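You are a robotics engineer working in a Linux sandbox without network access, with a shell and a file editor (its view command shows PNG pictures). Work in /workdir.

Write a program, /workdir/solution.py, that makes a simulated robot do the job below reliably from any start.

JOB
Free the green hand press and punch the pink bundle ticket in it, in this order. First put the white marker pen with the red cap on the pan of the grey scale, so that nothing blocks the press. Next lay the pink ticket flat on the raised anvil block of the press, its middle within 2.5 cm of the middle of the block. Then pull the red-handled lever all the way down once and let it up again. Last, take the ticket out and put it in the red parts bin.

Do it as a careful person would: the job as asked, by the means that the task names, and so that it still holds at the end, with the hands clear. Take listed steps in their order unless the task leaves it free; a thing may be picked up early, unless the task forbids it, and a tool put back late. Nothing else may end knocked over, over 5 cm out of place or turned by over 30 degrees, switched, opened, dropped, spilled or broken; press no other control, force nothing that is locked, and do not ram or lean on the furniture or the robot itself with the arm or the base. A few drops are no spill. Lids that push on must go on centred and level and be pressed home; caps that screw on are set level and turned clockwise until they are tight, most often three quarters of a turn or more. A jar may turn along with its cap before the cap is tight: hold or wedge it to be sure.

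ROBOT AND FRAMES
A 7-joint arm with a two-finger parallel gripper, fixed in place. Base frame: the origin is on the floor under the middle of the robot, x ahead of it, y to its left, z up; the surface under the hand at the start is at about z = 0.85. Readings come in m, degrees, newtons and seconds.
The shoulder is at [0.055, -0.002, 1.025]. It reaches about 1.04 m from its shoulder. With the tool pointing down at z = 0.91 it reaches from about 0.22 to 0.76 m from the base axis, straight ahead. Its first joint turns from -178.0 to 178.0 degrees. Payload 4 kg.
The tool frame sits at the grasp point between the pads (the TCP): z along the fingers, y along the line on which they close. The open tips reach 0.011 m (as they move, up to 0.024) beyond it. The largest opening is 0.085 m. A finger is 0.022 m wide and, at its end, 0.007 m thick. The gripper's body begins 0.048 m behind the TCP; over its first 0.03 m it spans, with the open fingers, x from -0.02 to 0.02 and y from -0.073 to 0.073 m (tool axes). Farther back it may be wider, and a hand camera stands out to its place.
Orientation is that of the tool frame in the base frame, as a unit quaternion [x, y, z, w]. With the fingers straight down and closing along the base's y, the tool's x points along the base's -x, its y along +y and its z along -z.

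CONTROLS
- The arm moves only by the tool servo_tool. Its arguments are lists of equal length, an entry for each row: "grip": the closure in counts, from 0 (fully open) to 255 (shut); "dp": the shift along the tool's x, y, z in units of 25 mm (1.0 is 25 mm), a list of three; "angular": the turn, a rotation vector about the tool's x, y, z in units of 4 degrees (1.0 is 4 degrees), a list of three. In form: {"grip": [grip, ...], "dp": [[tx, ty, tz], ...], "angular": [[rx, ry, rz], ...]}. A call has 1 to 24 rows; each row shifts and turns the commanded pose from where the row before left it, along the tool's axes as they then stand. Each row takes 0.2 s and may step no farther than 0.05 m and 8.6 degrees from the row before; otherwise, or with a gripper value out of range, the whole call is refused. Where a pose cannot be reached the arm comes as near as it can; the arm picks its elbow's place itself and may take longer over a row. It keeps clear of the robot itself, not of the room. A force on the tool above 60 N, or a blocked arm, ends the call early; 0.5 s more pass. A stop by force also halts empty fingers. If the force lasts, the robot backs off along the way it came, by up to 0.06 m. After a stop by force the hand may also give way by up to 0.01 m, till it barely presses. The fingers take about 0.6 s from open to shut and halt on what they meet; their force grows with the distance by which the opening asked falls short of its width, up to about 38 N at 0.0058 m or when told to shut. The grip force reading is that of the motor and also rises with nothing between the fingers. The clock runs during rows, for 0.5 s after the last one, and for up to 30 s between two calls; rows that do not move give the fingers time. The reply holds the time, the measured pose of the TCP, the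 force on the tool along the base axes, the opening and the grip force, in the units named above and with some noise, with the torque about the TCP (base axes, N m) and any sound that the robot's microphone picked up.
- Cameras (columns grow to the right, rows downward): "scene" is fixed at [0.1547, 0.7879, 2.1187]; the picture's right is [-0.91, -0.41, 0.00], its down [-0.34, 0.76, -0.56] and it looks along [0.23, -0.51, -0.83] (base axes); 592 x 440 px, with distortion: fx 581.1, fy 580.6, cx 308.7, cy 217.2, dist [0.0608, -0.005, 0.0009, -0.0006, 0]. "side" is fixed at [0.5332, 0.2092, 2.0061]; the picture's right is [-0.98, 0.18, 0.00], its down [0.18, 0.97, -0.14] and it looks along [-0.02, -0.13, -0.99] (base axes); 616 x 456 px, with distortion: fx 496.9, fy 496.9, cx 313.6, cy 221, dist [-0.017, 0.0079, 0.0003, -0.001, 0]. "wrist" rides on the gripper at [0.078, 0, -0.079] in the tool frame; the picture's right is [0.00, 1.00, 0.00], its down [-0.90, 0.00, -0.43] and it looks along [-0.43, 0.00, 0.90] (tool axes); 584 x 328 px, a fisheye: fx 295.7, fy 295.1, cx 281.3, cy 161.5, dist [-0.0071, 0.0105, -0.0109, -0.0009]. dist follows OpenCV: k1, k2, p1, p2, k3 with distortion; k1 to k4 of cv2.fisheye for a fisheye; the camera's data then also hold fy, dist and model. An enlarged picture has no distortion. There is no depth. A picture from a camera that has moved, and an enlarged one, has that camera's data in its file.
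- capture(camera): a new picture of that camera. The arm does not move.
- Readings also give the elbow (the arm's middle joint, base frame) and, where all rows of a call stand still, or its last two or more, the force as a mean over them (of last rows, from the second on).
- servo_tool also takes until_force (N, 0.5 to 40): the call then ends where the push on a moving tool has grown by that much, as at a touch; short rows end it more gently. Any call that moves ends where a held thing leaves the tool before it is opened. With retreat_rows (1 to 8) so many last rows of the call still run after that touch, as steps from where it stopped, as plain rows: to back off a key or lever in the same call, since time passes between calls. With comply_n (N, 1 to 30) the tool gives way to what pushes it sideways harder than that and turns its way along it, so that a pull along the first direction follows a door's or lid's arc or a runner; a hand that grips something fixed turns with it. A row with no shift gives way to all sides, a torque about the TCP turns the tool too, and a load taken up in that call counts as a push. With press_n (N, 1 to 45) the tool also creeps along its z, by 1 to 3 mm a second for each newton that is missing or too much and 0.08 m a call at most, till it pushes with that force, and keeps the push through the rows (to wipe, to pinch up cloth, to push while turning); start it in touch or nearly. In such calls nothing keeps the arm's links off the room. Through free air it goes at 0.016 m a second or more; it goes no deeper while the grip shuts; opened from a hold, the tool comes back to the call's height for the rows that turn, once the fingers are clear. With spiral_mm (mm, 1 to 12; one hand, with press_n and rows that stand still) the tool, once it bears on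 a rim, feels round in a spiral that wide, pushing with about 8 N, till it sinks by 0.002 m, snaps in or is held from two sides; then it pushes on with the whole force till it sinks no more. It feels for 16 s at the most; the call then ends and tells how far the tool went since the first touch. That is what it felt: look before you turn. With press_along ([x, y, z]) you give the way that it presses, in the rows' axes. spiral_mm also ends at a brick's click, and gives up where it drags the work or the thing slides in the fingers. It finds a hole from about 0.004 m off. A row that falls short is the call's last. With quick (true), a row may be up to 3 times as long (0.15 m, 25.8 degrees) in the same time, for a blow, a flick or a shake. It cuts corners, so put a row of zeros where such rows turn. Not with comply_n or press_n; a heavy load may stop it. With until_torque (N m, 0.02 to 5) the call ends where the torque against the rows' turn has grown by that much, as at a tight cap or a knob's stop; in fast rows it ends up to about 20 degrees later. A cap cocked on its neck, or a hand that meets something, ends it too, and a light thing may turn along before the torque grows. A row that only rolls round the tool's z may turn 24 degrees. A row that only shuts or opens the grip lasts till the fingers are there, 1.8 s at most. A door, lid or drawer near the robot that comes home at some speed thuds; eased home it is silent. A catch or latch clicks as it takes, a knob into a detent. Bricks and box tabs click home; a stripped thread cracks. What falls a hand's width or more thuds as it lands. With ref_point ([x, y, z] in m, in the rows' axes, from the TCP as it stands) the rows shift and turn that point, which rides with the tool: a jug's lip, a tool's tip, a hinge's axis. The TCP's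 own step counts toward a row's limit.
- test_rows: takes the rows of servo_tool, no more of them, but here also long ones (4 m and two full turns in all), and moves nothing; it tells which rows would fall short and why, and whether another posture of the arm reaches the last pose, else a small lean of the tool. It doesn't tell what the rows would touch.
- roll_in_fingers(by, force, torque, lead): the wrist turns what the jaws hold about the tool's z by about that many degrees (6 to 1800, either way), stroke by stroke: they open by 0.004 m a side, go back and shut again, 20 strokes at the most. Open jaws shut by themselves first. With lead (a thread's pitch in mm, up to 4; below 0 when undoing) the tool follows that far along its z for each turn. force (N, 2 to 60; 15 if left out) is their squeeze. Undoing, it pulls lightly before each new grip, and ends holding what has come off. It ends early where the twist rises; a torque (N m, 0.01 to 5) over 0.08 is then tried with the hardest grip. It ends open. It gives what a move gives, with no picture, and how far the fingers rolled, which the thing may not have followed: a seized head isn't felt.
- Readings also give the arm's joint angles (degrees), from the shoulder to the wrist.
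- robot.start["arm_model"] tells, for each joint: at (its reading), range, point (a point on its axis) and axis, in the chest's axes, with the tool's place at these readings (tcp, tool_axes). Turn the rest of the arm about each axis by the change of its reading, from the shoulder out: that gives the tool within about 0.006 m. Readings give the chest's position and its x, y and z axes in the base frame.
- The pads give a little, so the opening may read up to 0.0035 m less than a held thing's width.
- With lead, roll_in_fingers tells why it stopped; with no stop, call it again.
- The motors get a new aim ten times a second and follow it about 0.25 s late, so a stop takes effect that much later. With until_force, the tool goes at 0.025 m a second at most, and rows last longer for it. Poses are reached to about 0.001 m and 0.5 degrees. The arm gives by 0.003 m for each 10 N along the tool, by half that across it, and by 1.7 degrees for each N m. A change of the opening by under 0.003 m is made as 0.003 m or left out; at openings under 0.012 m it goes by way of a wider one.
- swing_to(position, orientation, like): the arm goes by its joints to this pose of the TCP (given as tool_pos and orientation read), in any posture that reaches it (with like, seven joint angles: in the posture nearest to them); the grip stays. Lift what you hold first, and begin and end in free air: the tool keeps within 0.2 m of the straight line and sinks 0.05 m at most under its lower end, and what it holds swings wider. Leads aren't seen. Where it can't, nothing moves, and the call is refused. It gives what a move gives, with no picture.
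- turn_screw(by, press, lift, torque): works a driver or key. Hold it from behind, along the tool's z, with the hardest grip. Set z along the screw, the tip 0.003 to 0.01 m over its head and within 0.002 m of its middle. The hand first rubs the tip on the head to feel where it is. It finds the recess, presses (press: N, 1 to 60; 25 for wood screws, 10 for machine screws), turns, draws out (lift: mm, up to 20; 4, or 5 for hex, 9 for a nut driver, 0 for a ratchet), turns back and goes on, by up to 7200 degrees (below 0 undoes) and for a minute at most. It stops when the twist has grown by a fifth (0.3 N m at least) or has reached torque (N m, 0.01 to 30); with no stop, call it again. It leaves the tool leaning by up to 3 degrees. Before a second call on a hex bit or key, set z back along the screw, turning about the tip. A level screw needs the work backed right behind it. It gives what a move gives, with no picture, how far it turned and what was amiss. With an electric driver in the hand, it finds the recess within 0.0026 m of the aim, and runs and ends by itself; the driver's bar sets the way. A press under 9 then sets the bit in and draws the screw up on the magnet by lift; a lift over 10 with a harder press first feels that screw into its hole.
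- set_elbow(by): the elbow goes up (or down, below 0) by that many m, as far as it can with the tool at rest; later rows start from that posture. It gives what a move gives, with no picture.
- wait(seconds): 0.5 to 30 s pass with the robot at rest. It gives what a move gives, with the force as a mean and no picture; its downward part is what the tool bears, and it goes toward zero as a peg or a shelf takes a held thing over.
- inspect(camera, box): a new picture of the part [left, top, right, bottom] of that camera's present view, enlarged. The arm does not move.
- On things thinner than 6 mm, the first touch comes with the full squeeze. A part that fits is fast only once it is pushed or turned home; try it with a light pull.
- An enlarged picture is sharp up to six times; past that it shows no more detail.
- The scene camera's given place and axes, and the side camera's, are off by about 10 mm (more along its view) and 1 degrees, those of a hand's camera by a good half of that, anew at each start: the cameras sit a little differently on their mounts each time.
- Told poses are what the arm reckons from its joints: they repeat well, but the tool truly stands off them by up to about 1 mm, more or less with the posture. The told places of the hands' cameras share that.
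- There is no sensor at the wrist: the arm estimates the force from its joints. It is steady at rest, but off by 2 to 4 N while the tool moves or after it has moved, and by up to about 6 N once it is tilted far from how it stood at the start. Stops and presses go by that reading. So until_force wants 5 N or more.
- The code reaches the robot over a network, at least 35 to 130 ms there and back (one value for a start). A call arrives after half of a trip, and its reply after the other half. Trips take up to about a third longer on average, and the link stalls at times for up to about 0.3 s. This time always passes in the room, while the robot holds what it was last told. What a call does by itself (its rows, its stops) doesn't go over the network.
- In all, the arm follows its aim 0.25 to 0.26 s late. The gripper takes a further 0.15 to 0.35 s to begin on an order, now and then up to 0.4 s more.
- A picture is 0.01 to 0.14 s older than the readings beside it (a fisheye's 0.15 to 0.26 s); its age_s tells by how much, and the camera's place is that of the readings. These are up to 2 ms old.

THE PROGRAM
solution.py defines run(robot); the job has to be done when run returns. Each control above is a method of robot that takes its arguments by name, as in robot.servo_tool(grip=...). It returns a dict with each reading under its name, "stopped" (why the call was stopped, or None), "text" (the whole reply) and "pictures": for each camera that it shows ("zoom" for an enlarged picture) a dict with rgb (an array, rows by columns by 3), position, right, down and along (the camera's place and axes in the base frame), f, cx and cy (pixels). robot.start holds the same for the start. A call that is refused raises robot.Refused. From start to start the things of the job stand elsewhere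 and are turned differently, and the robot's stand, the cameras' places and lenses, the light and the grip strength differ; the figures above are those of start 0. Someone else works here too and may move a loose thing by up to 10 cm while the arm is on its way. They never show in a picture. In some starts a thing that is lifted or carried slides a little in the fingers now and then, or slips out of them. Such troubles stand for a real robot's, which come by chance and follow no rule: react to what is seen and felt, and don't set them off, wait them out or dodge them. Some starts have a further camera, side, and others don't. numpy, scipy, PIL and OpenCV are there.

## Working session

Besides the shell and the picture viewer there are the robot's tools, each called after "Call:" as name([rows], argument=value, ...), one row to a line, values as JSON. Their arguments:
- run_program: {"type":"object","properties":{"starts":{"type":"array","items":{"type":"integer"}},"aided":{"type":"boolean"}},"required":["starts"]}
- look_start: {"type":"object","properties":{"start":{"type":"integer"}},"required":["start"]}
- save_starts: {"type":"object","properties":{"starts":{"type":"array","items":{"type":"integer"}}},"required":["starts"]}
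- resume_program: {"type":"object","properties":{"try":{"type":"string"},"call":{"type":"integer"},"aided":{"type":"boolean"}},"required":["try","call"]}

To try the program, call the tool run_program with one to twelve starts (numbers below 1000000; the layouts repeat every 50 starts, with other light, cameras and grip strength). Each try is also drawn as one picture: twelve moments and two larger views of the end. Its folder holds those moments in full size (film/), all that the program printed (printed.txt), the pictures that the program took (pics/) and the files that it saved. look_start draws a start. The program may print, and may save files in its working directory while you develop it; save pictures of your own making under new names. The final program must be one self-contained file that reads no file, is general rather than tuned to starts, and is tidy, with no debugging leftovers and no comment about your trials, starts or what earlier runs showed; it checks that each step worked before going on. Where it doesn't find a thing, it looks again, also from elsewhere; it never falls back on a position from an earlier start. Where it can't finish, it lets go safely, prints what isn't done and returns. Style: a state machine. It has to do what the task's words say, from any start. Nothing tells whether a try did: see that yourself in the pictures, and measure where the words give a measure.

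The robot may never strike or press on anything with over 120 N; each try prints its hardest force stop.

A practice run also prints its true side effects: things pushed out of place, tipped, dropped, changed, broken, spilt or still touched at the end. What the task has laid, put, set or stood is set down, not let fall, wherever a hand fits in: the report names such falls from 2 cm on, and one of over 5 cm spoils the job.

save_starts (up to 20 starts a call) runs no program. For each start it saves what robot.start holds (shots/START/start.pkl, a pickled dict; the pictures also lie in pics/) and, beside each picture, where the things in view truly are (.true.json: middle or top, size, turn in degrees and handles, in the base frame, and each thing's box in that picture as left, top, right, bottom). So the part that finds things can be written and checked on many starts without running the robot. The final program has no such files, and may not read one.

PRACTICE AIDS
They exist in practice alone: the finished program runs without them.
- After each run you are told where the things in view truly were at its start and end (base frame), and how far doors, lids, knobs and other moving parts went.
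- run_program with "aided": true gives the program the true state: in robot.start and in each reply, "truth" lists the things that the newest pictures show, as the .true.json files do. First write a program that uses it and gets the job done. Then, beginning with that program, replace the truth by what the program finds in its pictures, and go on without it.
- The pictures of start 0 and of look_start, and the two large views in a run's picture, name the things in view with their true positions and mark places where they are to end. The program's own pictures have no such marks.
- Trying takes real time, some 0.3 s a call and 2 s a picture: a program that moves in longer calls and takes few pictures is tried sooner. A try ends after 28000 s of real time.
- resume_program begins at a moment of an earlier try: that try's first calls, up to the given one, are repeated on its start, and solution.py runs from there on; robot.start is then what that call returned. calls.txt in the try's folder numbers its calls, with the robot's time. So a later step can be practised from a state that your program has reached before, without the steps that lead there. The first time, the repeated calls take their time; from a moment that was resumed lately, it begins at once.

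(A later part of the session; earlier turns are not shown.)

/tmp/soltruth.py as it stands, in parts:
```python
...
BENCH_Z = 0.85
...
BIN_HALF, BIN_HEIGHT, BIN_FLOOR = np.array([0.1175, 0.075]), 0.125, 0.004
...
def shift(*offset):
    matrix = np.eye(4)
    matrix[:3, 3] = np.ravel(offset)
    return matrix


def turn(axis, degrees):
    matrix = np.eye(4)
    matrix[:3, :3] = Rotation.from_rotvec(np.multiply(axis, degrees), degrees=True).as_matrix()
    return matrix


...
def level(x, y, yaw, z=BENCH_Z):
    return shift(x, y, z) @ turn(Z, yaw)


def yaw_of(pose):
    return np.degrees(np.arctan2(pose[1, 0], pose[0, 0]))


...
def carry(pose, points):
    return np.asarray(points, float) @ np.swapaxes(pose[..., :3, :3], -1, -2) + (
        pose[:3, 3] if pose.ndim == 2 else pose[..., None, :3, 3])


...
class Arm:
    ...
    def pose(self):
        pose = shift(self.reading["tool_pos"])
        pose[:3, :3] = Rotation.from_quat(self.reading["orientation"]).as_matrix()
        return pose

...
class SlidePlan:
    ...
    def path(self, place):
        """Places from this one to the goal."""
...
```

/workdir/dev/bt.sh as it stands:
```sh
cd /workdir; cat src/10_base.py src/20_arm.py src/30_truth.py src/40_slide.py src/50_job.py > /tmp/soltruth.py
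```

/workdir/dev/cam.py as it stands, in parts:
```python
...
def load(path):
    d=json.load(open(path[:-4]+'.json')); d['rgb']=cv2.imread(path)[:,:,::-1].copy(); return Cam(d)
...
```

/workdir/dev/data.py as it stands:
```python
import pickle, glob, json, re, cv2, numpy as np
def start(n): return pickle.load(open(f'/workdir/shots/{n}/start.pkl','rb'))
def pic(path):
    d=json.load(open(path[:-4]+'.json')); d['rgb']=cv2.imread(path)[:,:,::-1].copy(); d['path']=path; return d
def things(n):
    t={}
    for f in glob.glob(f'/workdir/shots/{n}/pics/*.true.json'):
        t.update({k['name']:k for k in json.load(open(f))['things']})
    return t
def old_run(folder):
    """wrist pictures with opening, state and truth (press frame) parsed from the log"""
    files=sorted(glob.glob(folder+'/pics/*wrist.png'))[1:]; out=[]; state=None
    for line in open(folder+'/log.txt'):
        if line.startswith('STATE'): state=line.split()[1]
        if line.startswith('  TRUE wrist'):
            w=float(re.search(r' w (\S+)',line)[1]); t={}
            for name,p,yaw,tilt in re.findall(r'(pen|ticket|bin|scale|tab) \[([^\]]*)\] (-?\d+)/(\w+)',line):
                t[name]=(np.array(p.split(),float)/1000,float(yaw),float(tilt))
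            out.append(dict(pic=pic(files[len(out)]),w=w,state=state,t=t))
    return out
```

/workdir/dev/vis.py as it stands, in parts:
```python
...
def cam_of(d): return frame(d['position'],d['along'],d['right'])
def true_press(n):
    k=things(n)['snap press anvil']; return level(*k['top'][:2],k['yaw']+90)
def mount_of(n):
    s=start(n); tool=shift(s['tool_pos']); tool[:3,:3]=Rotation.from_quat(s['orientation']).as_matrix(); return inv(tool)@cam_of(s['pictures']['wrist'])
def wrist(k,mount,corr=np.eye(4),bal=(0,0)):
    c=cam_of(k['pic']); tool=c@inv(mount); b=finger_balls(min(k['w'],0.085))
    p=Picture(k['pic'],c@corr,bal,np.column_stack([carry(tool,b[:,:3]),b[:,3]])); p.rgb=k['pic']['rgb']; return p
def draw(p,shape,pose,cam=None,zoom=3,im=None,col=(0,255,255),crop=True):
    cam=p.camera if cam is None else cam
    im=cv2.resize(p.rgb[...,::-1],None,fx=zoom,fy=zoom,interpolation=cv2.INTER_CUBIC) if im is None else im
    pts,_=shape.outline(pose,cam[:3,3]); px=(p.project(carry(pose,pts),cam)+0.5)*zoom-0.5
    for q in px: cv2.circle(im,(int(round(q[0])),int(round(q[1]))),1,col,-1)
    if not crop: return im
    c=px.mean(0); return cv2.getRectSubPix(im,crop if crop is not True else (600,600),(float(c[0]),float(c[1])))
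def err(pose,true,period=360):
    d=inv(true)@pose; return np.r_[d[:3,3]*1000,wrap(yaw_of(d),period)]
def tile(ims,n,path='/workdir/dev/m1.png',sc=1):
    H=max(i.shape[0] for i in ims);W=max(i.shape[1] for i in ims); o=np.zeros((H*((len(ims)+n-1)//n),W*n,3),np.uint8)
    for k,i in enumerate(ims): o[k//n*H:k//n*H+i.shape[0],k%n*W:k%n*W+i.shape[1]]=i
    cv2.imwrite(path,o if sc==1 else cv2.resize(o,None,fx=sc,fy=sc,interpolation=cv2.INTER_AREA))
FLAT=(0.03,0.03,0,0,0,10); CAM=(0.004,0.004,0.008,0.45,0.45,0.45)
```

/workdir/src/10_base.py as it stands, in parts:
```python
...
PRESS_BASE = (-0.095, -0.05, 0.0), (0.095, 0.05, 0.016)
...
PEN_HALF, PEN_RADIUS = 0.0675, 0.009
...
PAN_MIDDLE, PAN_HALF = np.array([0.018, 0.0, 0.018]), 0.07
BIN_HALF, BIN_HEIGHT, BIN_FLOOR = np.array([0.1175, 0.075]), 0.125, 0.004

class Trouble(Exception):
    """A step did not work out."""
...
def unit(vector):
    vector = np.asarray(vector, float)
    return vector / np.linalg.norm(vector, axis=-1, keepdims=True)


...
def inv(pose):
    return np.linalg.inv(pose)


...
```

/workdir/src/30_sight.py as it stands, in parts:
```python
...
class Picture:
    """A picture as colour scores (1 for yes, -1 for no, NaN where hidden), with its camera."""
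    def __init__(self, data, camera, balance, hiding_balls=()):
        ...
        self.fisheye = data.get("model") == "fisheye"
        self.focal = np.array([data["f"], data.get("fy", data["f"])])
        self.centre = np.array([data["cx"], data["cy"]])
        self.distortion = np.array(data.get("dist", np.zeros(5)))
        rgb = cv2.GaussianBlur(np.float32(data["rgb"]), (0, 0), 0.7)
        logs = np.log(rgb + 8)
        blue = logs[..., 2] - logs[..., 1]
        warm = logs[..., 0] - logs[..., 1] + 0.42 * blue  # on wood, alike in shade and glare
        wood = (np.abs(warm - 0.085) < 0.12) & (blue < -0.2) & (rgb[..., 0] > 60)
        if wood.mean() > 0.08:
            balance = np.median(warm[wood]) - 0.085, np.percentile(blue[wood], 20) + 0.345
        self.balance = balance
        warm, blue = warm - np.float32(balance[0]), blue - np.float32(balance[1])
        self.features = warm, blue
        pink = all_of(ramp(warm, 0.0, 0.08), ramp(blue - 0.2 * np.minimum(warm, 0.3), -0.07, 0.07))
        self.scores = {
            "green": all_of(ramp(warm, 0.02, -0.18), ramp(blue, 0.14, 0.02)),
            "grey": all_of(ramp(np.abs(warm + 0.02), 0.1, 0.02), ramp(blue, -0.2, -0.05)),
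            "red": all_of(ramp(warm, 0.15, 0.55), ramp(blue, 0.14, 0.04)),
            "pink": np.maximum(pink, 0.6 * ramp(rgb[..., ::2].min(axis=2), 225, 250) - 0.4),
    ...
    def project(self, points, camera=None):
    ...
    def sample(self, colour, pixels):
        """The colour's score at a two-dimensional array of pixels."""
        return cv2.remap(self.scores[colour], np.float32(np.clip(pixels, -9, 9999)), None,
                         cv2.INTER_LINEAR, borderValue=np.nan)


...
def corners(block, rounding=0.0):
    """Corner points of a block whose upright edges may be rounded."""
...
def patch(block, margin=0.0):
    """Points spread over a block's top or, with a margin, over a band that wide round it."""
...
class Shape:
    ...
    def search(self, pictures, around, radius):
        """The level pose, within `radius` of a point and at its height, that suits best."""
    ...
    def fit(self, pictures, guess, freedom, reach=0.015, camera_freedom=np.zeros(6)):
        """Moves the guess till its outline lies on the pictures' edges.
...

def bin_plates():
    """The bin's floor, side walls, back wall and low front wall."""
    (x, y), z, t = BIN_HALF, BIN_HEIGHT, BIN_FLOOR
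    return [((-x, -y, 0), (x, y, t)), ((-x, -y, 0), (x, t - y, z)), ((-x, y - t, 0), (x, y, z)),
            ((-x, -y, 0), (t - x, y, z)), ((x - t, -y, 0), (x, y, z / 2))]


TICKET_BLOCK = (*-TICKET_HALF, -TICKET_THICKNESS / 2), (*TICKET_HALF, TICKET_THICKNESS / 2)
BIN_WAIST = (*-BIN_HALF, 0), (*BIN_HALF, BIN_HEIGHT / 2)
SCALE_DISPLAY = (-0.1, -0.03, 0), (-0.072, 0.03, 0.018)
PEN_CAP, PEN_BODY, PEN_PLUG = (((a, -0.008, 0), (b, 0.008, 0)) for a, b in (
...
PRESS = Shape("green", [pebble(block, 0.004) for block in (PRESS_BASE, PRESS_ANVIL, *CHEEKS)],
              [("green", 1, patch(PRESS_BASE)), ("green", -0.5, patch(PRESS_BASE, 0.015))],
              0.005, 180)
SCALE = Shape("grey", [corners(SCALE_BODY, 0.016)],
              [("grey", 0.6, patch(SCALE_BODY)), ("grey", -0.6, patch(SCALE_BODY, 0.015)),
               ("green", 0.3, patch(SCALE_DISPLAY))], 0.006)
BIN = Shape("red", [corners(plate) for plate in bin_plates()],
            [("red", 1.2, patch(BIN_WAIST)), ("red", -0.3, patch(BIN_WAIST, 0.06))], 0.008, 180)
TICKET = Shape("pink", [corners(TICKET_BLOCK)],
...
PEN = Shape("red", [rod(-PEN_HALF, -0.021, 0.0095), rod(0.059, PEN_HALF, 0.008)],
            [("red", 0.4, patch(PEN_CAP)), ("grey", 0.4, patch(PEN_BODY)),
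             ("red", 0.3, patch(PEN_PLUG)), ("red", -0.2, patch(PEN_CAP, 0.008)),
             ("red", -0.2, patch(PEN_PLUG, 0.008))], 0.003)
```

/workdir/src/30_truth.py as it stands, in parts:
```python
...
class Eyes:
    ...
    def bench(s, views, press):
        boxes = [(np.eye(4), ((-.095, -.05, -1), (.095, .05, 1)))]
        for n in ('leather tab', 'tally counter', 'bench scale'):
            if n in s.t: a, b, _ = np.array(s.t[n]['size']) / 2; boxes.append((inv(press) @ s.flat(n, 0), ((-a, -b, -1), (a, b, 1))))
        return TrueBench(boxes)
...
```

```bash
cd /workdir && python3 - <<'E'
s=open('src/30_sight.py').read()
s=s.replace('''BIN_WAIST = (*-BIN_HALF, 0), (*BIN_HALF, BIN_HEIGHT / 2)\n''','''BIN_BOTTOM, *BIN_WALLS = bin_plates()\n''')
s=s.replace('''[("red", 1.2, patch(BIN_WAIST)), ("red", -0.3, patch(BIN_WAIST, 0.06))], 0.008, 180)''','''[("red", 0.7, patch(BIN_BOTTOM)), ("red", 0.5, np.vstack([patch(w) for w in BIN_WALLS[:3]]))],
            0.008)''')
open('src/30_sight.py','w').write(s)
E
cat > /tmp/v6.py <<'E'
exec(open('/workdir/dev/vis.py').read())
ims=[]; out=[]
for n in range(40):
    s=start(n); d=s['pictures']['scene']; T=things(n); P=true_press(n)
    p=Picture(d,cam_of(d),(0,0)); p.rgb=d['rgb']
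    k=T['packed bin']; TP=level(*k['centre'][:2],k['yaw']+90)
    m=BIN.search([p],np.array([0.25,0,BENCH_Z]),0.8); f=max([BIN.fit([p],m.pose@turn(Z,a),FLAT,0.03) for a in (0,180)],key=lambda f:f.matched)
    out.append('%d: %.2f %.2f %s'%(n,m.score,f.matched,err(f.pose,TP)[[0,1,3]].round().astype(int)))
    if n in (5,12,23,14): ims.append(draw(p,BIN,f.pose,zoom=3,crop=(580,440)))
    if n==7: ims.append(d['rgb'][...,::-1]); print(P[:3,3],yaw_of(P))
print(*out,sep=' | ')
MB=np.load('/tmp/mounts.npy')
for i,n in enumerate((1,2,3,7,11,16,18,23,26,28)):
    R=old_run(f'/workdir/runs/012_start{n}'); M=mount_of(n); P=true_press(n); cc=shift(MB[i,:3])@turn(MB[i,3:],1)
    for j,k in enumerate([k for k in R if k['state']=='BIN_TICKET']):
        p=wrist(k,M,cc); pos,yaw,_=k['t']['bin']; T=P@level(*pos[:2],yaw-90,0)
        m=BIN.search([p],T[:3,3]+(0.02,0.02,0),0.15); f=max([BIN.fit([p],m.pose@turn(Z,a),FLAT,0.02) for a in (0,180)],key=lambda f:f.matched)
        print(n,'%.2f %.2f %.2f'%(m.score,f.matched,f.visible),err(m.pose,T),err(f.pose,T))
        if n in(16,26): ims.append(draw(p,BIN,f.pose,zoom=2,crop=(580,440)))
tile(ims,3)
E
python3 /tmp/v6.py
```

```text
[ 0.4 -0.5  0.8] -90.00000000000001
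0: 1.05 0.89 [15  6  0] | 1: 1.09 0.79 [  -8  -19 -178] | 2: 0.85 0.74 [-6  3  1] | 3: 1.00 0.97 [  12   19 -179] | 4: 1.06 0.92 [-31  11  -1] | 5: 1.16 0.91 [-32  34   0] | 6: 0.99 0.98 [  13   19 -179] | 7: 1.05 0.74 [  3 -11   2] | 8: 1.04 0.92 [-21   9  -2] | 9: 1.11 0.93 [ -7  10 180] | 10: 0.96 0.79 [  5 -11  -2] | 11: 0.86 0.31 [ 25 -34  50] | 12: 1.12 0.92 [32 -1 -2] | 13: 0.72 0.66 [ 14 -11 178] | 14: 1.07 0.87 [ -8 -16   1] | 15: 0.78 0.56 [  36   24 -180] | 16: 1.00 1.00 [  26    6 -179] | 17: 1.11 0.85 [ -13   31 -179] | 18: 1.19 0.92 [-30  39  -2] | 19: 1.00 0.96 [  26  -12 -180] | 20: 1.11 0.87 [ -11   40 -179] | 21: 0.88 0.52 [50 17 92] | 22: 1.06 0.87 [15  3  0] | 23: 1.06 0.87 [-13 -19  -1] | 24: 1.06 0.89 [ -2  10 179] | 25: 0.38 0.79 [ -16   -5 -180] | 26: 1.15 0.94 [  -5   26 -180] | 27: 0.86 0.33 [-23 -63  86] | 28: 0.97 0.66 [  30   -7 -179] | 29: 1.18 0.98 [   7   18 -180] | 30: 1.14 0.74 [ -11   27 -179] | 31: 1.13 0.92 [   3    2 -179] | 32: 1.01 0.89 [12 14 -1] | 33: 1.10 0.92 [   4  -12 -180] | 34: 0.96 0.82 [ 12  21 179] | 35: 0.80 0.23 [-42 -43 -87] | 36: 1.08 0.92 [-7 27 -2] | 37: 1.11 0.87 [ -13  -10 -179] | 38: 0.90 0.67 [ -12   -4 -180] | 39: 0.80 0.79 [  12   -9 -180]
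1 0.66 0.90 0.60 [ -28.   -4.    0. -180.] [ -17.6   -2.3    0.  -179.4]
1 0.75 0.37 0.97 [-20.  -52.    0.  -82.5] [-40.7 -42.2   0.   89.6]
2 0.60 0.89 0.61 [ -28.3    0.     0.  -180. ] [ -17.8   -1.4    0.  -179.8]
2 0.85 0.43 1.00 [-33.9 -50.9   0.  -90. ] [-44.3 -44.4   0.   89.6]
3 0.77 0.58 0.84 [ -28.2    2.     0.  -176. ] [-5.1 -2.6  0.   0.2]
3 0.78 0.55 0.64 [ -76.1   -1.3    0.  -176. ] [ -76.1    0.1    0.  -179.9]
7 0.75 0.90 0.60 [ -28.   -4.    0. -180.] [ -18.9   -3.4    0.  -179.6]
7 0.96 0.49 0.78 [ -68.   -4.    0. -180.] [-68.   -2.3   0.   -0.5]
11 0.66 0.93 0.78 [ -11.6   -5.     0.  -175. ] [ 2.6 -1.1  0.   0.3]
11 0.82 0.60 0.99 [-32.4  49.4   0.   87.5] [-41.   40.4   0.   90.4]
16 0.79 0.78 0.64 [ 3.6  4.4  0.  -1.5] [-1.  -2.3  0.  -0.1]
16 0.83 0.61 0.95 [-31.2 -47.5   0.  -91.5] [-41.8 -41.8   0.   89.7]
18 0.45 0.88 0.57 [ -28.   -4.    0. -180.] [ -18.8   -1.6    0.  -179.5]
18 0.82 0.60 0.96 [-20.  -52.    0.  -82.5] [-43.1 -42.9   0.   89.4]
26 0.81 0.44 0.71 [28. -4.  0.  0.] [  23.3   -2.3    0.  -179.8]
26 0.71 0.30 0.83 [-20. -52.   0. -90.] [ -8.6 -40.    0.   90.4]
28 0.78 0.82 0.72 [ 4.3 -3.7  0.  -3.5] [ 2.1  2.1  0.  -0.9]
28 0.71 0.65 0.73 [ 8.9 44.7  0.  86.5] [ 14.9  43.3   0.  -91.1]
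```

View /workdir/dev/m1.png

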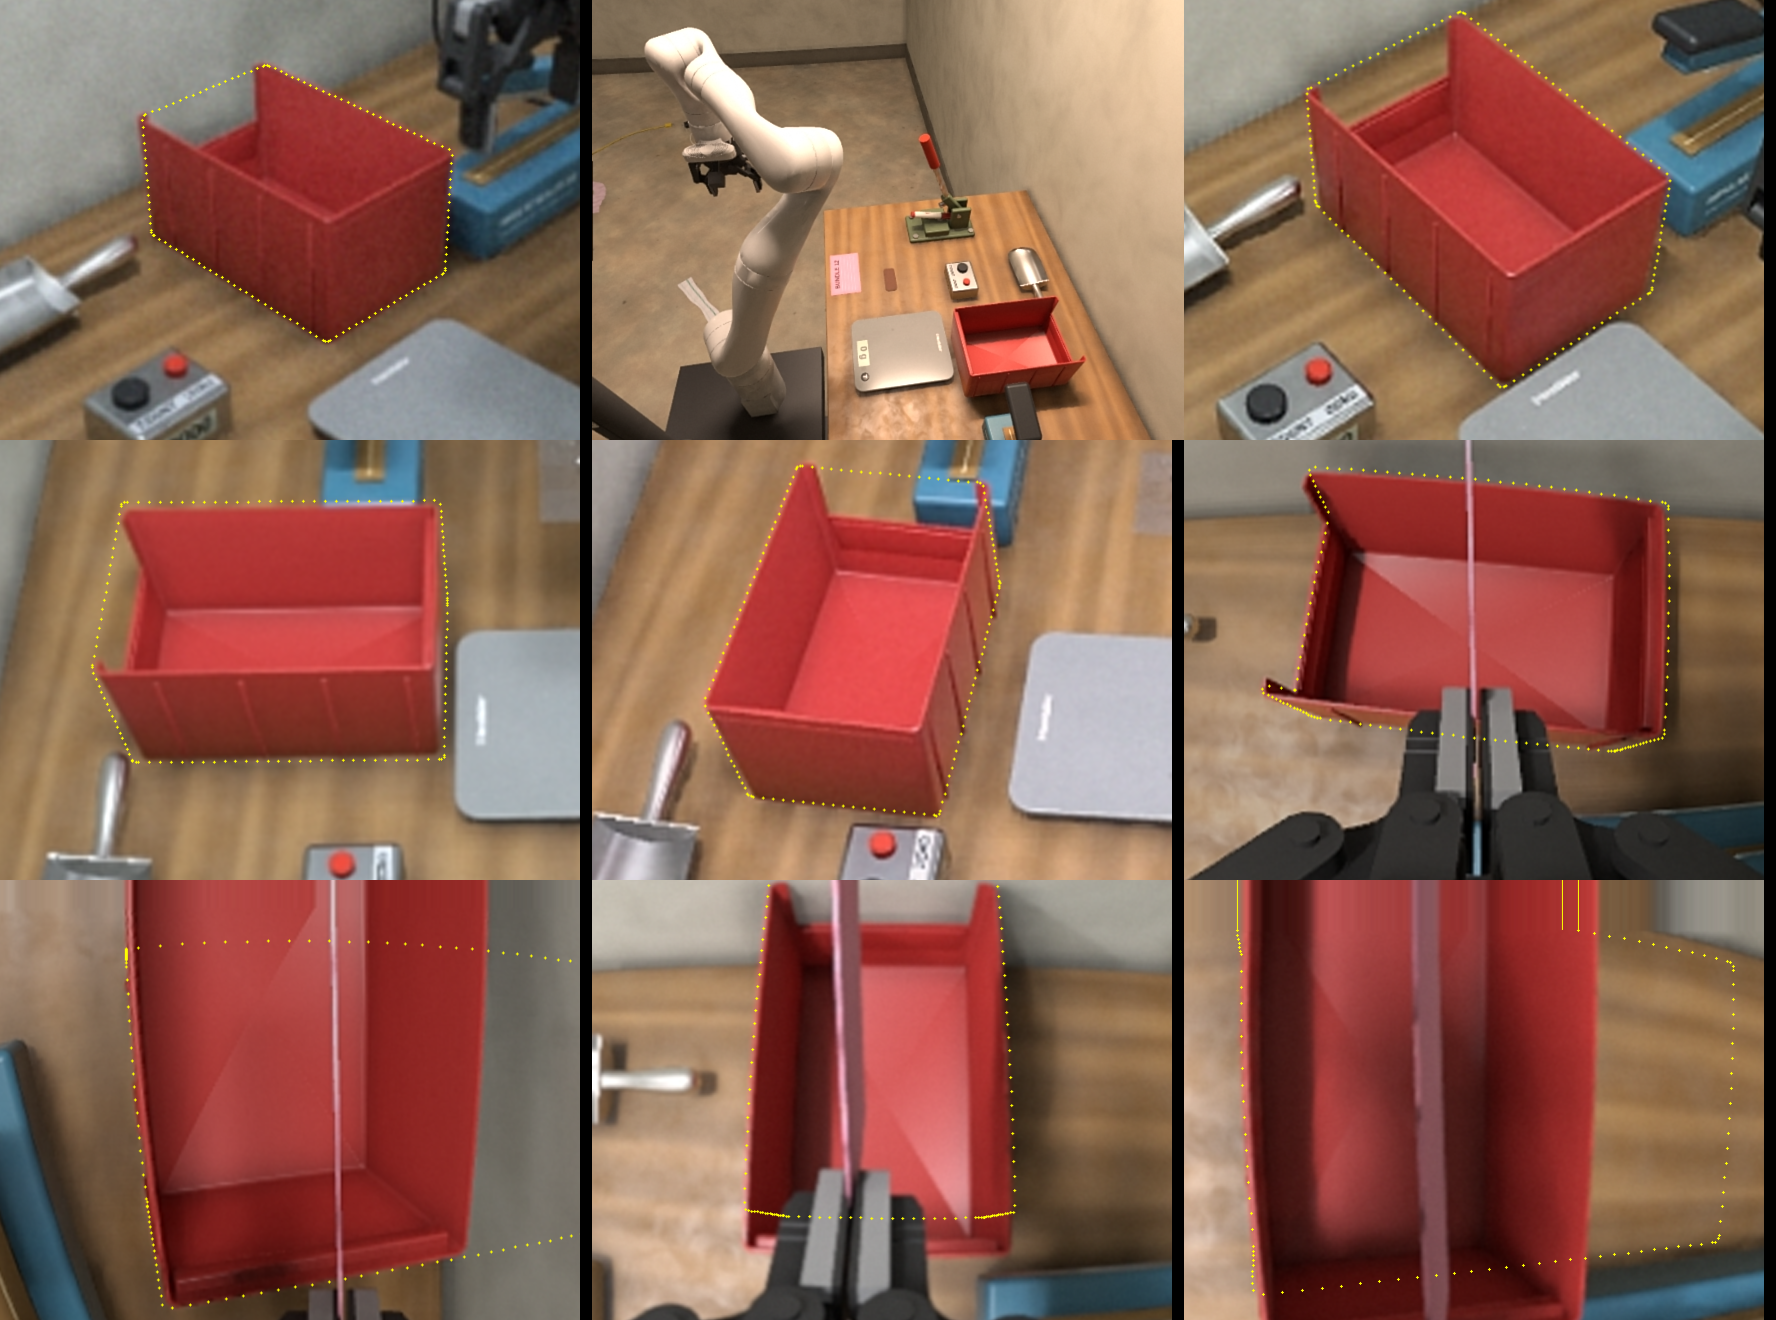

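```bash
cd /workdir && python3 - <<'E'
s=open('src/30_sight.py').read()
a=s.index("        wood = (np.abs"); b=s.index("        self.balance")
s=s[:a]+'''        lit = (np.abs(warm - 0.1) < 0.15) & (rgb[..., 0] > 60)
        yellowest = np.percentile(blue[lit], 8) if lit.mean() > 0.2 else 0
        if yellowest < -0.2:
            balance = np.median(warm[lit & (blue < yellowest + 0.06)]) - 0.085, yellowest + 0.36
'''+s[b:]
s=s.replace('''BIN_BOTTOM, *BIN_WALLS = bin_plates()\n''','''BIN_BOTTOM, BIN_TOP = (((*-BIN_HALF, 0), (*BIN_HALF, z)) for z in (0, BIN_HEIGHT))\n''')
s=s.replace('''[("red", 0.7, patch(BIN_BOTTOM)), ("red", 0.5, np.vstack([patch(w) for w in BIN_WALLS[:3]]))],
            0.008)''','''[("red", 0.4, patch(BIN_BOTTOM)), ("red", 0.8, patch(BIN_TOP)),
             ("red", -0.2, patch(BIN_TOP, 0.02))], 0.008, 180)''')
s=s.replace("def bin_plates():","def bin_plates(h=0.0625):").replace("(x, y, z / 2))]","(x, y, h))]")
open('src/30_sight.py','w').write(s)
E
cat > /tmp/v7.py <<'E'
exec(open('/workdir/dev/vis.py').read())
D=[]
for n in range(40):
    s=start(n); d=s['pictures']['scene']; T=things(n); P=true_press(n)
    p=Picture(d,cam_of(d),(0,0)); k=T['packed bin']; TP=level(*k['centre'][:2],k['yaw']+90)
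    m=BIN.search([p],np.array([0.25,0,BENCH_Z]),0.8); D.append((n,p,m,TP))
print([ (n,round(m.score,2),err(m.pose,TP,180)[[0,1,3]].round().astype(int).tolist()) for n,p,m,TP in D if m.score<0.8 or np.abs(err(m.pose,TP,180)).max()>40 or abs(err(m.pose,TP,180)[3])>10]); print([np.round(p.balance,2).astype(float).round(2).tolist() for n,p,m,TP in D])
for h in (0.045,0.05,0.055,0.06,0.065,0.07):
    BIN.parts=[corners(q) for q in bin_plates(h)]; r=[]
    for n,p,m,TP in D:
        a=0 if m.pose[:3,0]@TP[:3,0]>0 else 180
        r.append([BIN.fit([p],m.pose@turn(Z,a+b),FLAT,0.03).matched for b in (0,180)])
    r=np.array(r); print(h,r.mean(0).round(3).tolist(),(r[:,0]>r[:,1]).sum())
E
python3 /tmp/v7.py; python3 - <<'E'
import sys; sys.path.insert(0,'/workdir/dev')
from data import *
for n in (0,5,12,14,16,23,26): print(n,things(n)['packed bin'])
E
```

```text
[(11, np.float32(0.79), [33, 13, 5]), (12, np.float32(0.94), [53, 2, 0]), (21, np.float32(1.04), [17, -42, 4]), (22, np.float32(0.88), [86, 18, 8]), (25, np.float32(0.46), [-6, -3, -2]), (34, np.float32(0.83), [50, 25, 0]), (37, np.float32(0.98), [48, -1, 4])]
[[0.01, -0.02], [-0.02, -0.07], [0.02, 0.16], [0.03, -0.01], [-0.0, 0.02], [-0.01, 0.03], [0.01, -0.02], [0.09, -0.05], [0.06, -0.03], [0.02, -0.05], [0.0, 0.06], [0.0, 0.0], [-0.02, -0.01], [-0.04, 0.1], [-0.01, 0.03], [0.08, 0.12], [0.09, -0.04], [-0.01, 0.01], [0.03, -0.05], [0.01, -0.02], [0.0, 0.01], [-0.01, -0.05], [0.0, 0.01], [0.03, 0.04], [-0.03, -0.06], [0.03, 0.14], [0.0, 0.05], [0.03, 0.12], [0.02, 0.08], [-0.01, 0.01], [-0.03, -0.01], [0.02, -0.03], [-0.03, 0.04], [0.01, 0.03], [0.06, -0.02], [0.0, 0.08], [-0.01, 0.07], [-0.01, 0.05], [0.02, 0.05], [0.07, 0.14]]
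0.045 [0.754, 0.81] 22
0.05 [0.755, 0.813] 22
0.055 [0.755, 0.815] 21
0.06 [0.755, 0.823] 18
0.065 [0.759, 0.847] 8
0.07 [0.76, 0.856] 4
0 {'name': 'packed bin', 'centre': [0.663, -0.08, 0.912], 'size': [0.15, 0.235, 0.125], 'yaw': 90.0, 'tilt': 0, 'foot_top_z': [0.85, 0.975], 'handles': [[0.777, -0.08, 0.915]], 'box': [220, 112, 325, 206]}
5 {'name': 'packed bin', 'centre': [0.65, -0.107, 0.912], 'size': [0.15, 0.235, 0.125], 'yaw': 89.0, 'tilt': 0, 'foot_top_z': [0.85, 0.975], 'handles': [[0.764, -0.11, 0.915]], 'box': [250, 150, 356, 244]}
12 {'name': 'packed bin', 'centre': [0.663, -0.03, 0.912], 'size': [0.15, 0.235, 0.125], 'yaw': 90.0, 'tilt': 0, 'foot_top_z': [0.85, 0.975], 'handles': [[0.777, -0.03, 0.915]], 'box': [268, 150, 389, 272]}
14 {'name': 'packed bin', 'centre': [0.613, -0.03, 0.912], 'size': [0.15, 0.235, 0.125], 'yaw': 90.0, 'tilt': 0, 'foot_top_z': [0.85, 0.975], 'handles': [[0.727, -0.03, 0.915]], 'box': [167, 149, 283, 235]}
16 {'name': 'packed bin', 'centre': [0.029, -0.73, 0.912], 'size': [0.15, 0.235, 0.125], 'yaw': 84.0, 'tilt': 0, 'foot_top_z': [0.85, 0.975], 'handles': [[0.143, -0.741, 0.915]], 'box': [216, 128, 297, 202]}
23 {'name': 'packed bin', 'centre': [0.039, -0.55, 0.912], 'size': [0.15, 0.235, 0.125], 'yaw': -94.0, 'tilt': 0, 'foot_top_z': [0.85, 0.975], 'handles': [[-0.075, -0.542, 0.915]], 'box': [145, 139, 244, 259]}
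26 {'name': 'packed bin', 'centre': [0.732, -0.089, 0.912], 'size': [0.15, 0.235, 0.125], 'yaw': 90.0, 'tilt': 0, 'foot_top_z': [0.85, 0.975], 'handles': [[0.846, -0.09, 0.915]], 'box': [181, 118, 275, 191]}
```

```bash
cd /workdir && cat > /tmp/v8.py <<'E'
exec(open('/workdir/dev/vis.py').read())
D=[]; rows=[]
for n in range(40):
    s=start(n); d=s['pictures']['scene']; T=things(n); P=true_press(n)
    p=Picture(d,cam_of(d),(0,0)); k=T['packed bin']; TP=level(*k['centre'][:2],k['yaw']-90)
    warm,blue=p.features[0]+np.float32(p.balance[0]),p.features[1]+np.float32(p.balance[1])
    px=np.float32(p.project(carry(P,patch(((-.3,-.25,0),(.25,.08,0)))[::11])))[None]
    w,b=(cv2.remap(f,px,None,cv2.INTER_LINEAR,borderValue=np.nan)[0] for f in (warm,blue)); ok=b<np.nanpercentile(b,50)
    lit=(np.abs(warm-0.1)<0.15)&(d['rgb'][...,0]>60)
    rows.append([np.median(w[ok])-0.085-p.balance[0],np.median(b[ok])]+[np.percentile(blue[lit],q)-np.median(b[ok]) for q in (1,2,3,5,8)])
    D.append((n,p,TP))
rows=np.array(rows); np.set_printoptions(precision=3); print(rows.mean(0),rows.std(0),rows.min(0),rows.max(0),sep='\n')
for h in (0.065,0.069,0.072,0.075,0.08):
    BIN.parts=[corners(q) for q in bin_plates(h)]; r=[]
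    for n,p,TP in D:
        f=BIN.fit([p],TP,FLAT,0.04); r.append(BIN.fit([p],f.pose,FLAT,0.02).matched)
    print(h,np.mean(r))
E
python3 /tmp/v8.py
```

```text
[-0.005 -0.316 -0.077 -0.064 -0.055 -0.04  -0.022]
[0.003 0.052 0.033 0.034 0.036 0.039 0.045]
[-0.011 -0.453 -0.141 -0.129 -0.121 -0.109 -0.094]
[ 0.006 -0.227 -0.012  0.008  0.025  0.057  0.097]
0.065 0.8598371133458267
0.069 0.8618291131452779
0.072 0.8685241705881891
0.075 0.8682379591678228
0.08 0.8591421260173842
```

```bash
cd /workdir && python3 - <<'E'
s=open('src/30_sight.py').read()
s=s.replace("def bin_plates(h=0.0625):","def bin_plates():").replace("(x, y, h))]","(x, y, BIN_FRONT))]")
s=s.replace("np.percentile(blue[lit], 8)","np.percentile(blue[lit], 3)").replace("yellowest + 0.36","0.8 * (yellowest + 0.38)").replace("yellowest + 0.06","yellowest + 0.08")
s+='''# ---------------------------------------------------------------- the bench top

class Bench:
    """Map of the bench in the press frame: its edges, and where it is bare."""

    CELL, LOW, HIGH = 0.002, np.array([-0.5, -0.9]), np.array([0.4, 0.35])

    def __init__(self, press, pictures):
        xs, ys = (np.arange(a, b, self.CELL) for a, b in zip(self.LOW, self.HIGH))
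        self.x, self.y = np.meshgrid(xs, ys, indexing="ij")
        self.points = carry(press, np.dstack([self.x, self.y, 0 * self.x]))
        wood = np.nansum([self._wood(picture)[0] for picture in pictures], axis=0)
        across = np.cumsum(wood[(-0.28 < xs) & (xs < -0.07)].sum(axis=0) * (ys > 0))
        along = np.cumsum((wood[:, (-0.25 < ys) & (ys < 0.05)].sum(axis=1) * (xs < -0.1))[::-1])
        self.left = ys[across.argmax()] + self.CELL / 2
        self.front = xs[::-1][along.argmax()] - self.CELL / 2
        if not (0.06 < self.left < 0.3 and -0.48 < self.front < -0.2):
            raise Trouble("the bench's edges do not show")
        self.bare, self.known = np.zeros((2, *self.x.shape), bool)
        self.update(pictures)

    def _wood(self, picture):
        """Wood score of each cell that the picture shows from well above, and where the ticket is."""
        pixels = picture.project(self.points)
        steep = unit(picture.camera[:3, 3] - self.points)[..., 2] > 0.55
        ticket = steep & ndimage.binary_dilation(picture.sample("pink", pixels) > 0, iterations=2)
        return np.where(steep & ~ticket, picture.sample("wood", pixels), np.nan), ticket

    def update(self, pictures):
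        """What these pictures show replaces what was known before."""
        wood, ticket = map(np.array, zip(*map(self._wood, pictures)))
        shown = np.isfinite(wood).any(axis=0)
        self.bare = np.where(shown, (wood > 0).any(axis=0), self.bare | ticket.any(axis=0) & ~self.known)
        self.known |= shown
        taken = ~self.bare & (self.inside(np.dstack([self.x, self.y])) > 0.008)
        taken = ndimage.binary_opening(taken, iterations=2)
        taken |= (np.abs(self.x) < PRESS_BASE[1][0]) & (np.abs(self.y) < PRESS_BASE[1][1])
        self.free = self.CELL * (ndimage.distance_transform_edt(~taken)
                                 - ndimage.distance_transform_edt(taken) - 1)

    def distance(self, x, y):
        """Distance from the nearest thing that stands on the bench."""
        cells = [(x - self.LOW[0]) / self.CELL, (y - self.LOW[1]) / self.CELL]
        return ndimage.map_coordinates(self.free, cells, order=1, mode="nearest")

    def inside(self, places):
        """Distance inward from the bench's left or front edge."""
        return np.minimum(self.left - places[..., 1], places[..., 0] - self.front)


'''
open('src/30_sight.py','w').write(s)
s=open('src/10_base.py').read()
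s=s.replace("BIN_HALF, BIN_HEIGHT, BIN_FLOOR = np.array([0.1175, 0.075]), 0.125, 0.004","BIN_HALF, BIN_HEIGHT, BIN_FRONT, BIN_FLOOR = np.array([0.1175, 0.075]), 0.125, 0.073, 0.004")
open('src/10_base.py','w').write(s)
E
cat > /tmp/v9.py <<'E'
exec(open('/workdir/dev/vis.py').read())
print({round(things(n)['snap press anvil']['top'][2],4) for n in range(40)},{round(start(n)['chest position'][2],3) for n in range(40)})
ims=[]; ENDS=np.array([(-PEN_HALF,0,0),(PEN_HALF,0,0)]); maps=[]
def perr(pose,T): 
    if pose[:3,0]@T[:3,0]<0: T=T@turn(Z,180)
    return (carry(inv(T)@pose,ENDS)-ENDS).ravel()*1000
for i,n in enumerate((1,2,3,7,11,16,18,23,26,28)):
    R=old_run(f'/workdir/runs/012_start{n}'); M=mount_of(n); P=true_press(n)
    V=[wrist(k,M) for k in R[:3]]; f=PRESS.fit(V,P@level(0.006,-0.008,3,0),FLAT,0.015,CAM); c=PRESS.last[2]
    V=[wrist(k,M,c) for k in R[:3]]; t=time.time(); B=Bench(f.pose,V); t=time.time()-t
    if n in (1,7,16,23,26): maps.append(cv2.applyColorMap(np.uint8(np.clip(B.free*4000+60,0,255)*(B.free>0)),cv2.COLORMAP_VIRIDIS)[::-1,::-1][:,:480])
    tp=lambda k:P@level(*k['t']['pen'][0][:2],k['t']['pen'][1],k['t']['pen'][0][2])@turn(Y,k['t']['pen'][2]*(k['t']['pen'][0][2]>0.04))
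    m=PEN.search(V,carry(P,(0,0,0.06)),0.12); g=PEN.fit(V,m.pose,(0.01,0.01,0.02,0,20,10),0.01); T=tp(R[0])
    p=wrist(R[3],M,c); h=PEN.fit([p],g.pose,(0.005,0.005,0.003,0,2,3),0.008)
    print(n,'left %.1f front %.1f %.1fs'%(B.left*1e3,B.front*1e3,t),'pen s%.2f m%.2f'%(m.score,g.matched),perr(g.pose,T),'hover m%.2f v%.2f'%(h.matched,h.visible),perr(h.pose,T))
    if n==1: ims+=[draw(q,PEN,g.pose,crop=(400,400)) for q in V]+[draw(p,PEN,h.pose,zoom=1.5,crop=(400,400))]
    out=[]
    for k in R[2:7]:
        if k['state']=='PICK_PEN' or 'scale' not in k['t']: continue
        p=wrist(k,M,c); T=P@level(*k['t']['scale'][0][:2],0,0); m=SCALE.search([p],T[:3,3]+(0.02,0.03,0),0.15); g=SCALE.fit([p],m.pose,FLAT,0.012)
        out.append('s%.2f m%.2f v%.2f %s'%(m.score,g.matched,g.visible,err(g.pose,T)[[0,1,3]]))
    print('    scale',*out)
    k=R[6]; p=wrist(k,M,c); T=tp(k); m=PEN.search([p],T[:3,3]+(0.02,0.02,0),0.15); g=PEN.fit([p],m.pose,FLAT,0.008); print('    pan pen s%.2f m%.2f v%.2f'%(m.score,g.matched,g.visible),perr(g.pose,T))
    if n in (1,7,16,23): ims.append(draw(p,PEN,g.pose,zoom=1.5,crop=(400,400)))
tile(ims+[cv2.resize(m,(400,375)) for m in maps[:4]],4)
E
python3 /tmp/v9.py
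```

```text
{0.89} {1.025}
1 left 121.0 front -335.0 0.2s pen s0.39 m0.49 [ 0.3 13.9 12.5 -1.4 -1.4 -2. ] hover m0.73 v0.84 [ 0.3  7.4 12.4 -0.7 -1.9 -1.5]
    scale s0.90 m1.00 v0.75 [-0.8 -1.1 -0.1] s0.59 m0.87 v0.69 [ 1.  -0.2 -0.2] s0.73 m0.88 v0.71 [1.1 0.4 0. ] s0.79 m0.97 v0.76 [ 1.8 -0.1 -0.1]
    pan pen s1.18 m0.66 v1.00 [-2.8 -0.6  0.  -2.8 -2.1  0. ]
2 left 119.0 front -335.0 0.2s pen s0.40 m0.50 [ 2.7 12.1 14.8  0.7 -2.9 -2.8] hover m0.19 v1.00 [ 2.  14.2 15.6 -0.1 -2.6 -1. ]
    scale s1.03 m0.92 v0.86 [ 0.2 -2.5  0.1] s0.80 m0.80 v0.77 [-0.2 -1.   0.5] s0.73 m0.89 v0.73 [ 1.  -1.1  0.4] s0.83 m0.95 v0.75 [-0.6 -1.1  0.4]
    pan pen s1.30 m0.69 v1.00 [ 0.3 -0.3  0.   0.3  0.2  0. ]
3 left 121.0 front -335.0 0.2s pen s0.48 m0.63 [-0.7 -1.3 -0.6 -0.7 -2.1 -1.7] hover m0.64 v0.89 [-0.4 -0.3 -0.9 -0.4 -1.5 -1.9]
    scale s0.87 m0.96 v0.75 [-1.7  0.6 -0.1] s0.60 m0.94 v0.68 [-0.5 -1.  -0.7] s0.78 m0.84 v0.70 [ 0.5  1.7 -0.8] s0.87 m0.93 v0.78 [-0.6  0.7 -0.4]
    pan pen s1.17 m0.86 v1.00 [ 0.4  0.2  0.   0.4 -0.8  0. ]
7 left 119.0 front -335.0 0.2s pen s0.42 m0.64 [-0.5 -0.4 -2.7 -0.5  1.  -1.4] hover m0.58 v0.93 [-0.9  0.9 -2.6 -0.9  0.2 -1.5]
    scale s0.98 m0.96 v0.88 [ 2.2 -3.2  0. ] s0.77 m0.80 v0.75 [ 0.8 -1.5  0.2] s0.72 m0.82 v0.72 [ 0.6 -1.6  0.4] s0.80 m0.91 v0.77 [ 0.9 -1.7  0.3]
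    pan pen s1.21 m0.69 v1.00 [-2.6 -0.   0.  -2.6  0.   0. ]
11 left 119.0 front -335.0 0.2s pen s0.42 m0.52 [ 1.5 13.2 11.7 -0.1 -2.  -2.5] hover m0.32 v0.96 [ 1.  10.4 13.  -0.3 -2.9 -0.1]
    scale s0.82 m0.95 v0.75 [-1.5  1.3 -0.2] s0.61 m0.85 v0.69 [-0.2 -1.1 -0.6] s0.77 m0.82 v0.73 [-0.2 -0.1 -0.3] s0.86 m0.88 v0.81 [ 0.1 -0.7 -0.4]
    pan pen s1.24 m0.72 v1.00 [-0.3 -0.1  0.  -0.3 -3.   0. ]
16 left 123.0 front -339.0 0.2s pen s0.47 m0.57 [-0.3  4.   5.7 -0.7 -2.2 -2. ] hover m0.60 v0.85 [-1.1  3.   5.7 -1.4 -1.  -1.3]
    scale s0.84 m0.96 v0.75 [-1.7 -1.6 -0. ] s0.59 m0.89 v0.64 [ 1.5 -0.9 -0. ] s0.70 m0.92 v0.69 [ 0.1 -1.1  0. ] s0.76 m0.98 v0.77 [ 1.1 -2.4 -0. ]
    pan pen s1.19 m0.81 v1.00 [-2.2  0.7  0.  -2.2  1.3  0. ]
18 left 121.0 front -339.0 0.2s pen s0.44 m0.56 [ 1.7 14.7 13.3 -0.3 -1.5 -3.1] hover m0.31 v1.00 [ 1.  11.5 11.8 -0.3 -0.9 -1.9]
    scale s0.84 m0.93 v0.75 [-0.1  0.6  0.1] s0.60 m0.88 v0.66 [-0.9  0.7  0.1] s0.69 m0.82 v0.70 [ 0.1 -0.5  0.2] s0.76 m0.88 v0.77 [ 0.  -0.8  0.1]
    pan pen s1.14 m0.72 v1.00 [-1.9  0.4  0.  -1.9 -0.7  0. ]
23 left 119.0 front -335.0 0.2s pen s0.42 m0.66 [ 0.  -2.2 -0.8  0.  -1.9 -2.1] hover m0.57 v1.00 [ 0.2 -1.7 -1.3  0.2 -1.2 -1.7]
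    scale s0.94 m0.90 v0.86 [-0.8 -0.9 -0.1] s0.75 m0.83 v0.74 [1.1 1.6 0.2] s0.70 m0.84 v0.70 [-0.3  0.6  0.1] s0.77 m0.88 v0.74 [-0.3  0.6  0.2]
    pan pen s1.19 m0.84 v1.00 [ 0.6 -0.6  0.   0.6 -2.   0. ]
26 left 121.0 front -337.0 0.2s pen s0.43 m0.66 [ 0.3 -2.4 -1.5  0.3 -2.2 -1.9] hover m0.54 v1.00 [ 1.3 -1.1 -2.6  1.3 -1.2 -0.7]
    scale s0.89 m1.00 v0.78 [-1.6 -1.2 -0.1] s0.62 m0.87 v0.68 [-1.2 -0.3 -0.1] s0.79 m0.88 v0.75 [ 0.1  0.8 -0.1] s0.87 m0.96 v0.82 [-1.4  1.  -0.5]
    pan pen s1.16 m0.81 v1.00 [0.5 0.4 0.  0.5 0.8 0. ]
28 left 121.0 front -335.0 0.2s pen s0.38 m0.62 [-0.8 -2.7 -1.8 -0.8 -1.8 -1.2] hover m0.59 v0.96 [-1.   0.6 -2.2 -1.   0.1 -1.4]
    scale s0.91 m0.92 v0.75 [-0.8 -1.   0. ] s0.60 m0.95 v0.68 [ 1.3  0.3 -0.2] s0.78 m0.91 v0.71 [-0.6  0.5 -0.3] s0.85 m0.99 v0.79 [-1.   0.3 -0.2]
    pan pen s1.16 m0.82 v1.00 [-0.  -0.   0.  -0.   0.1  0. ]
```

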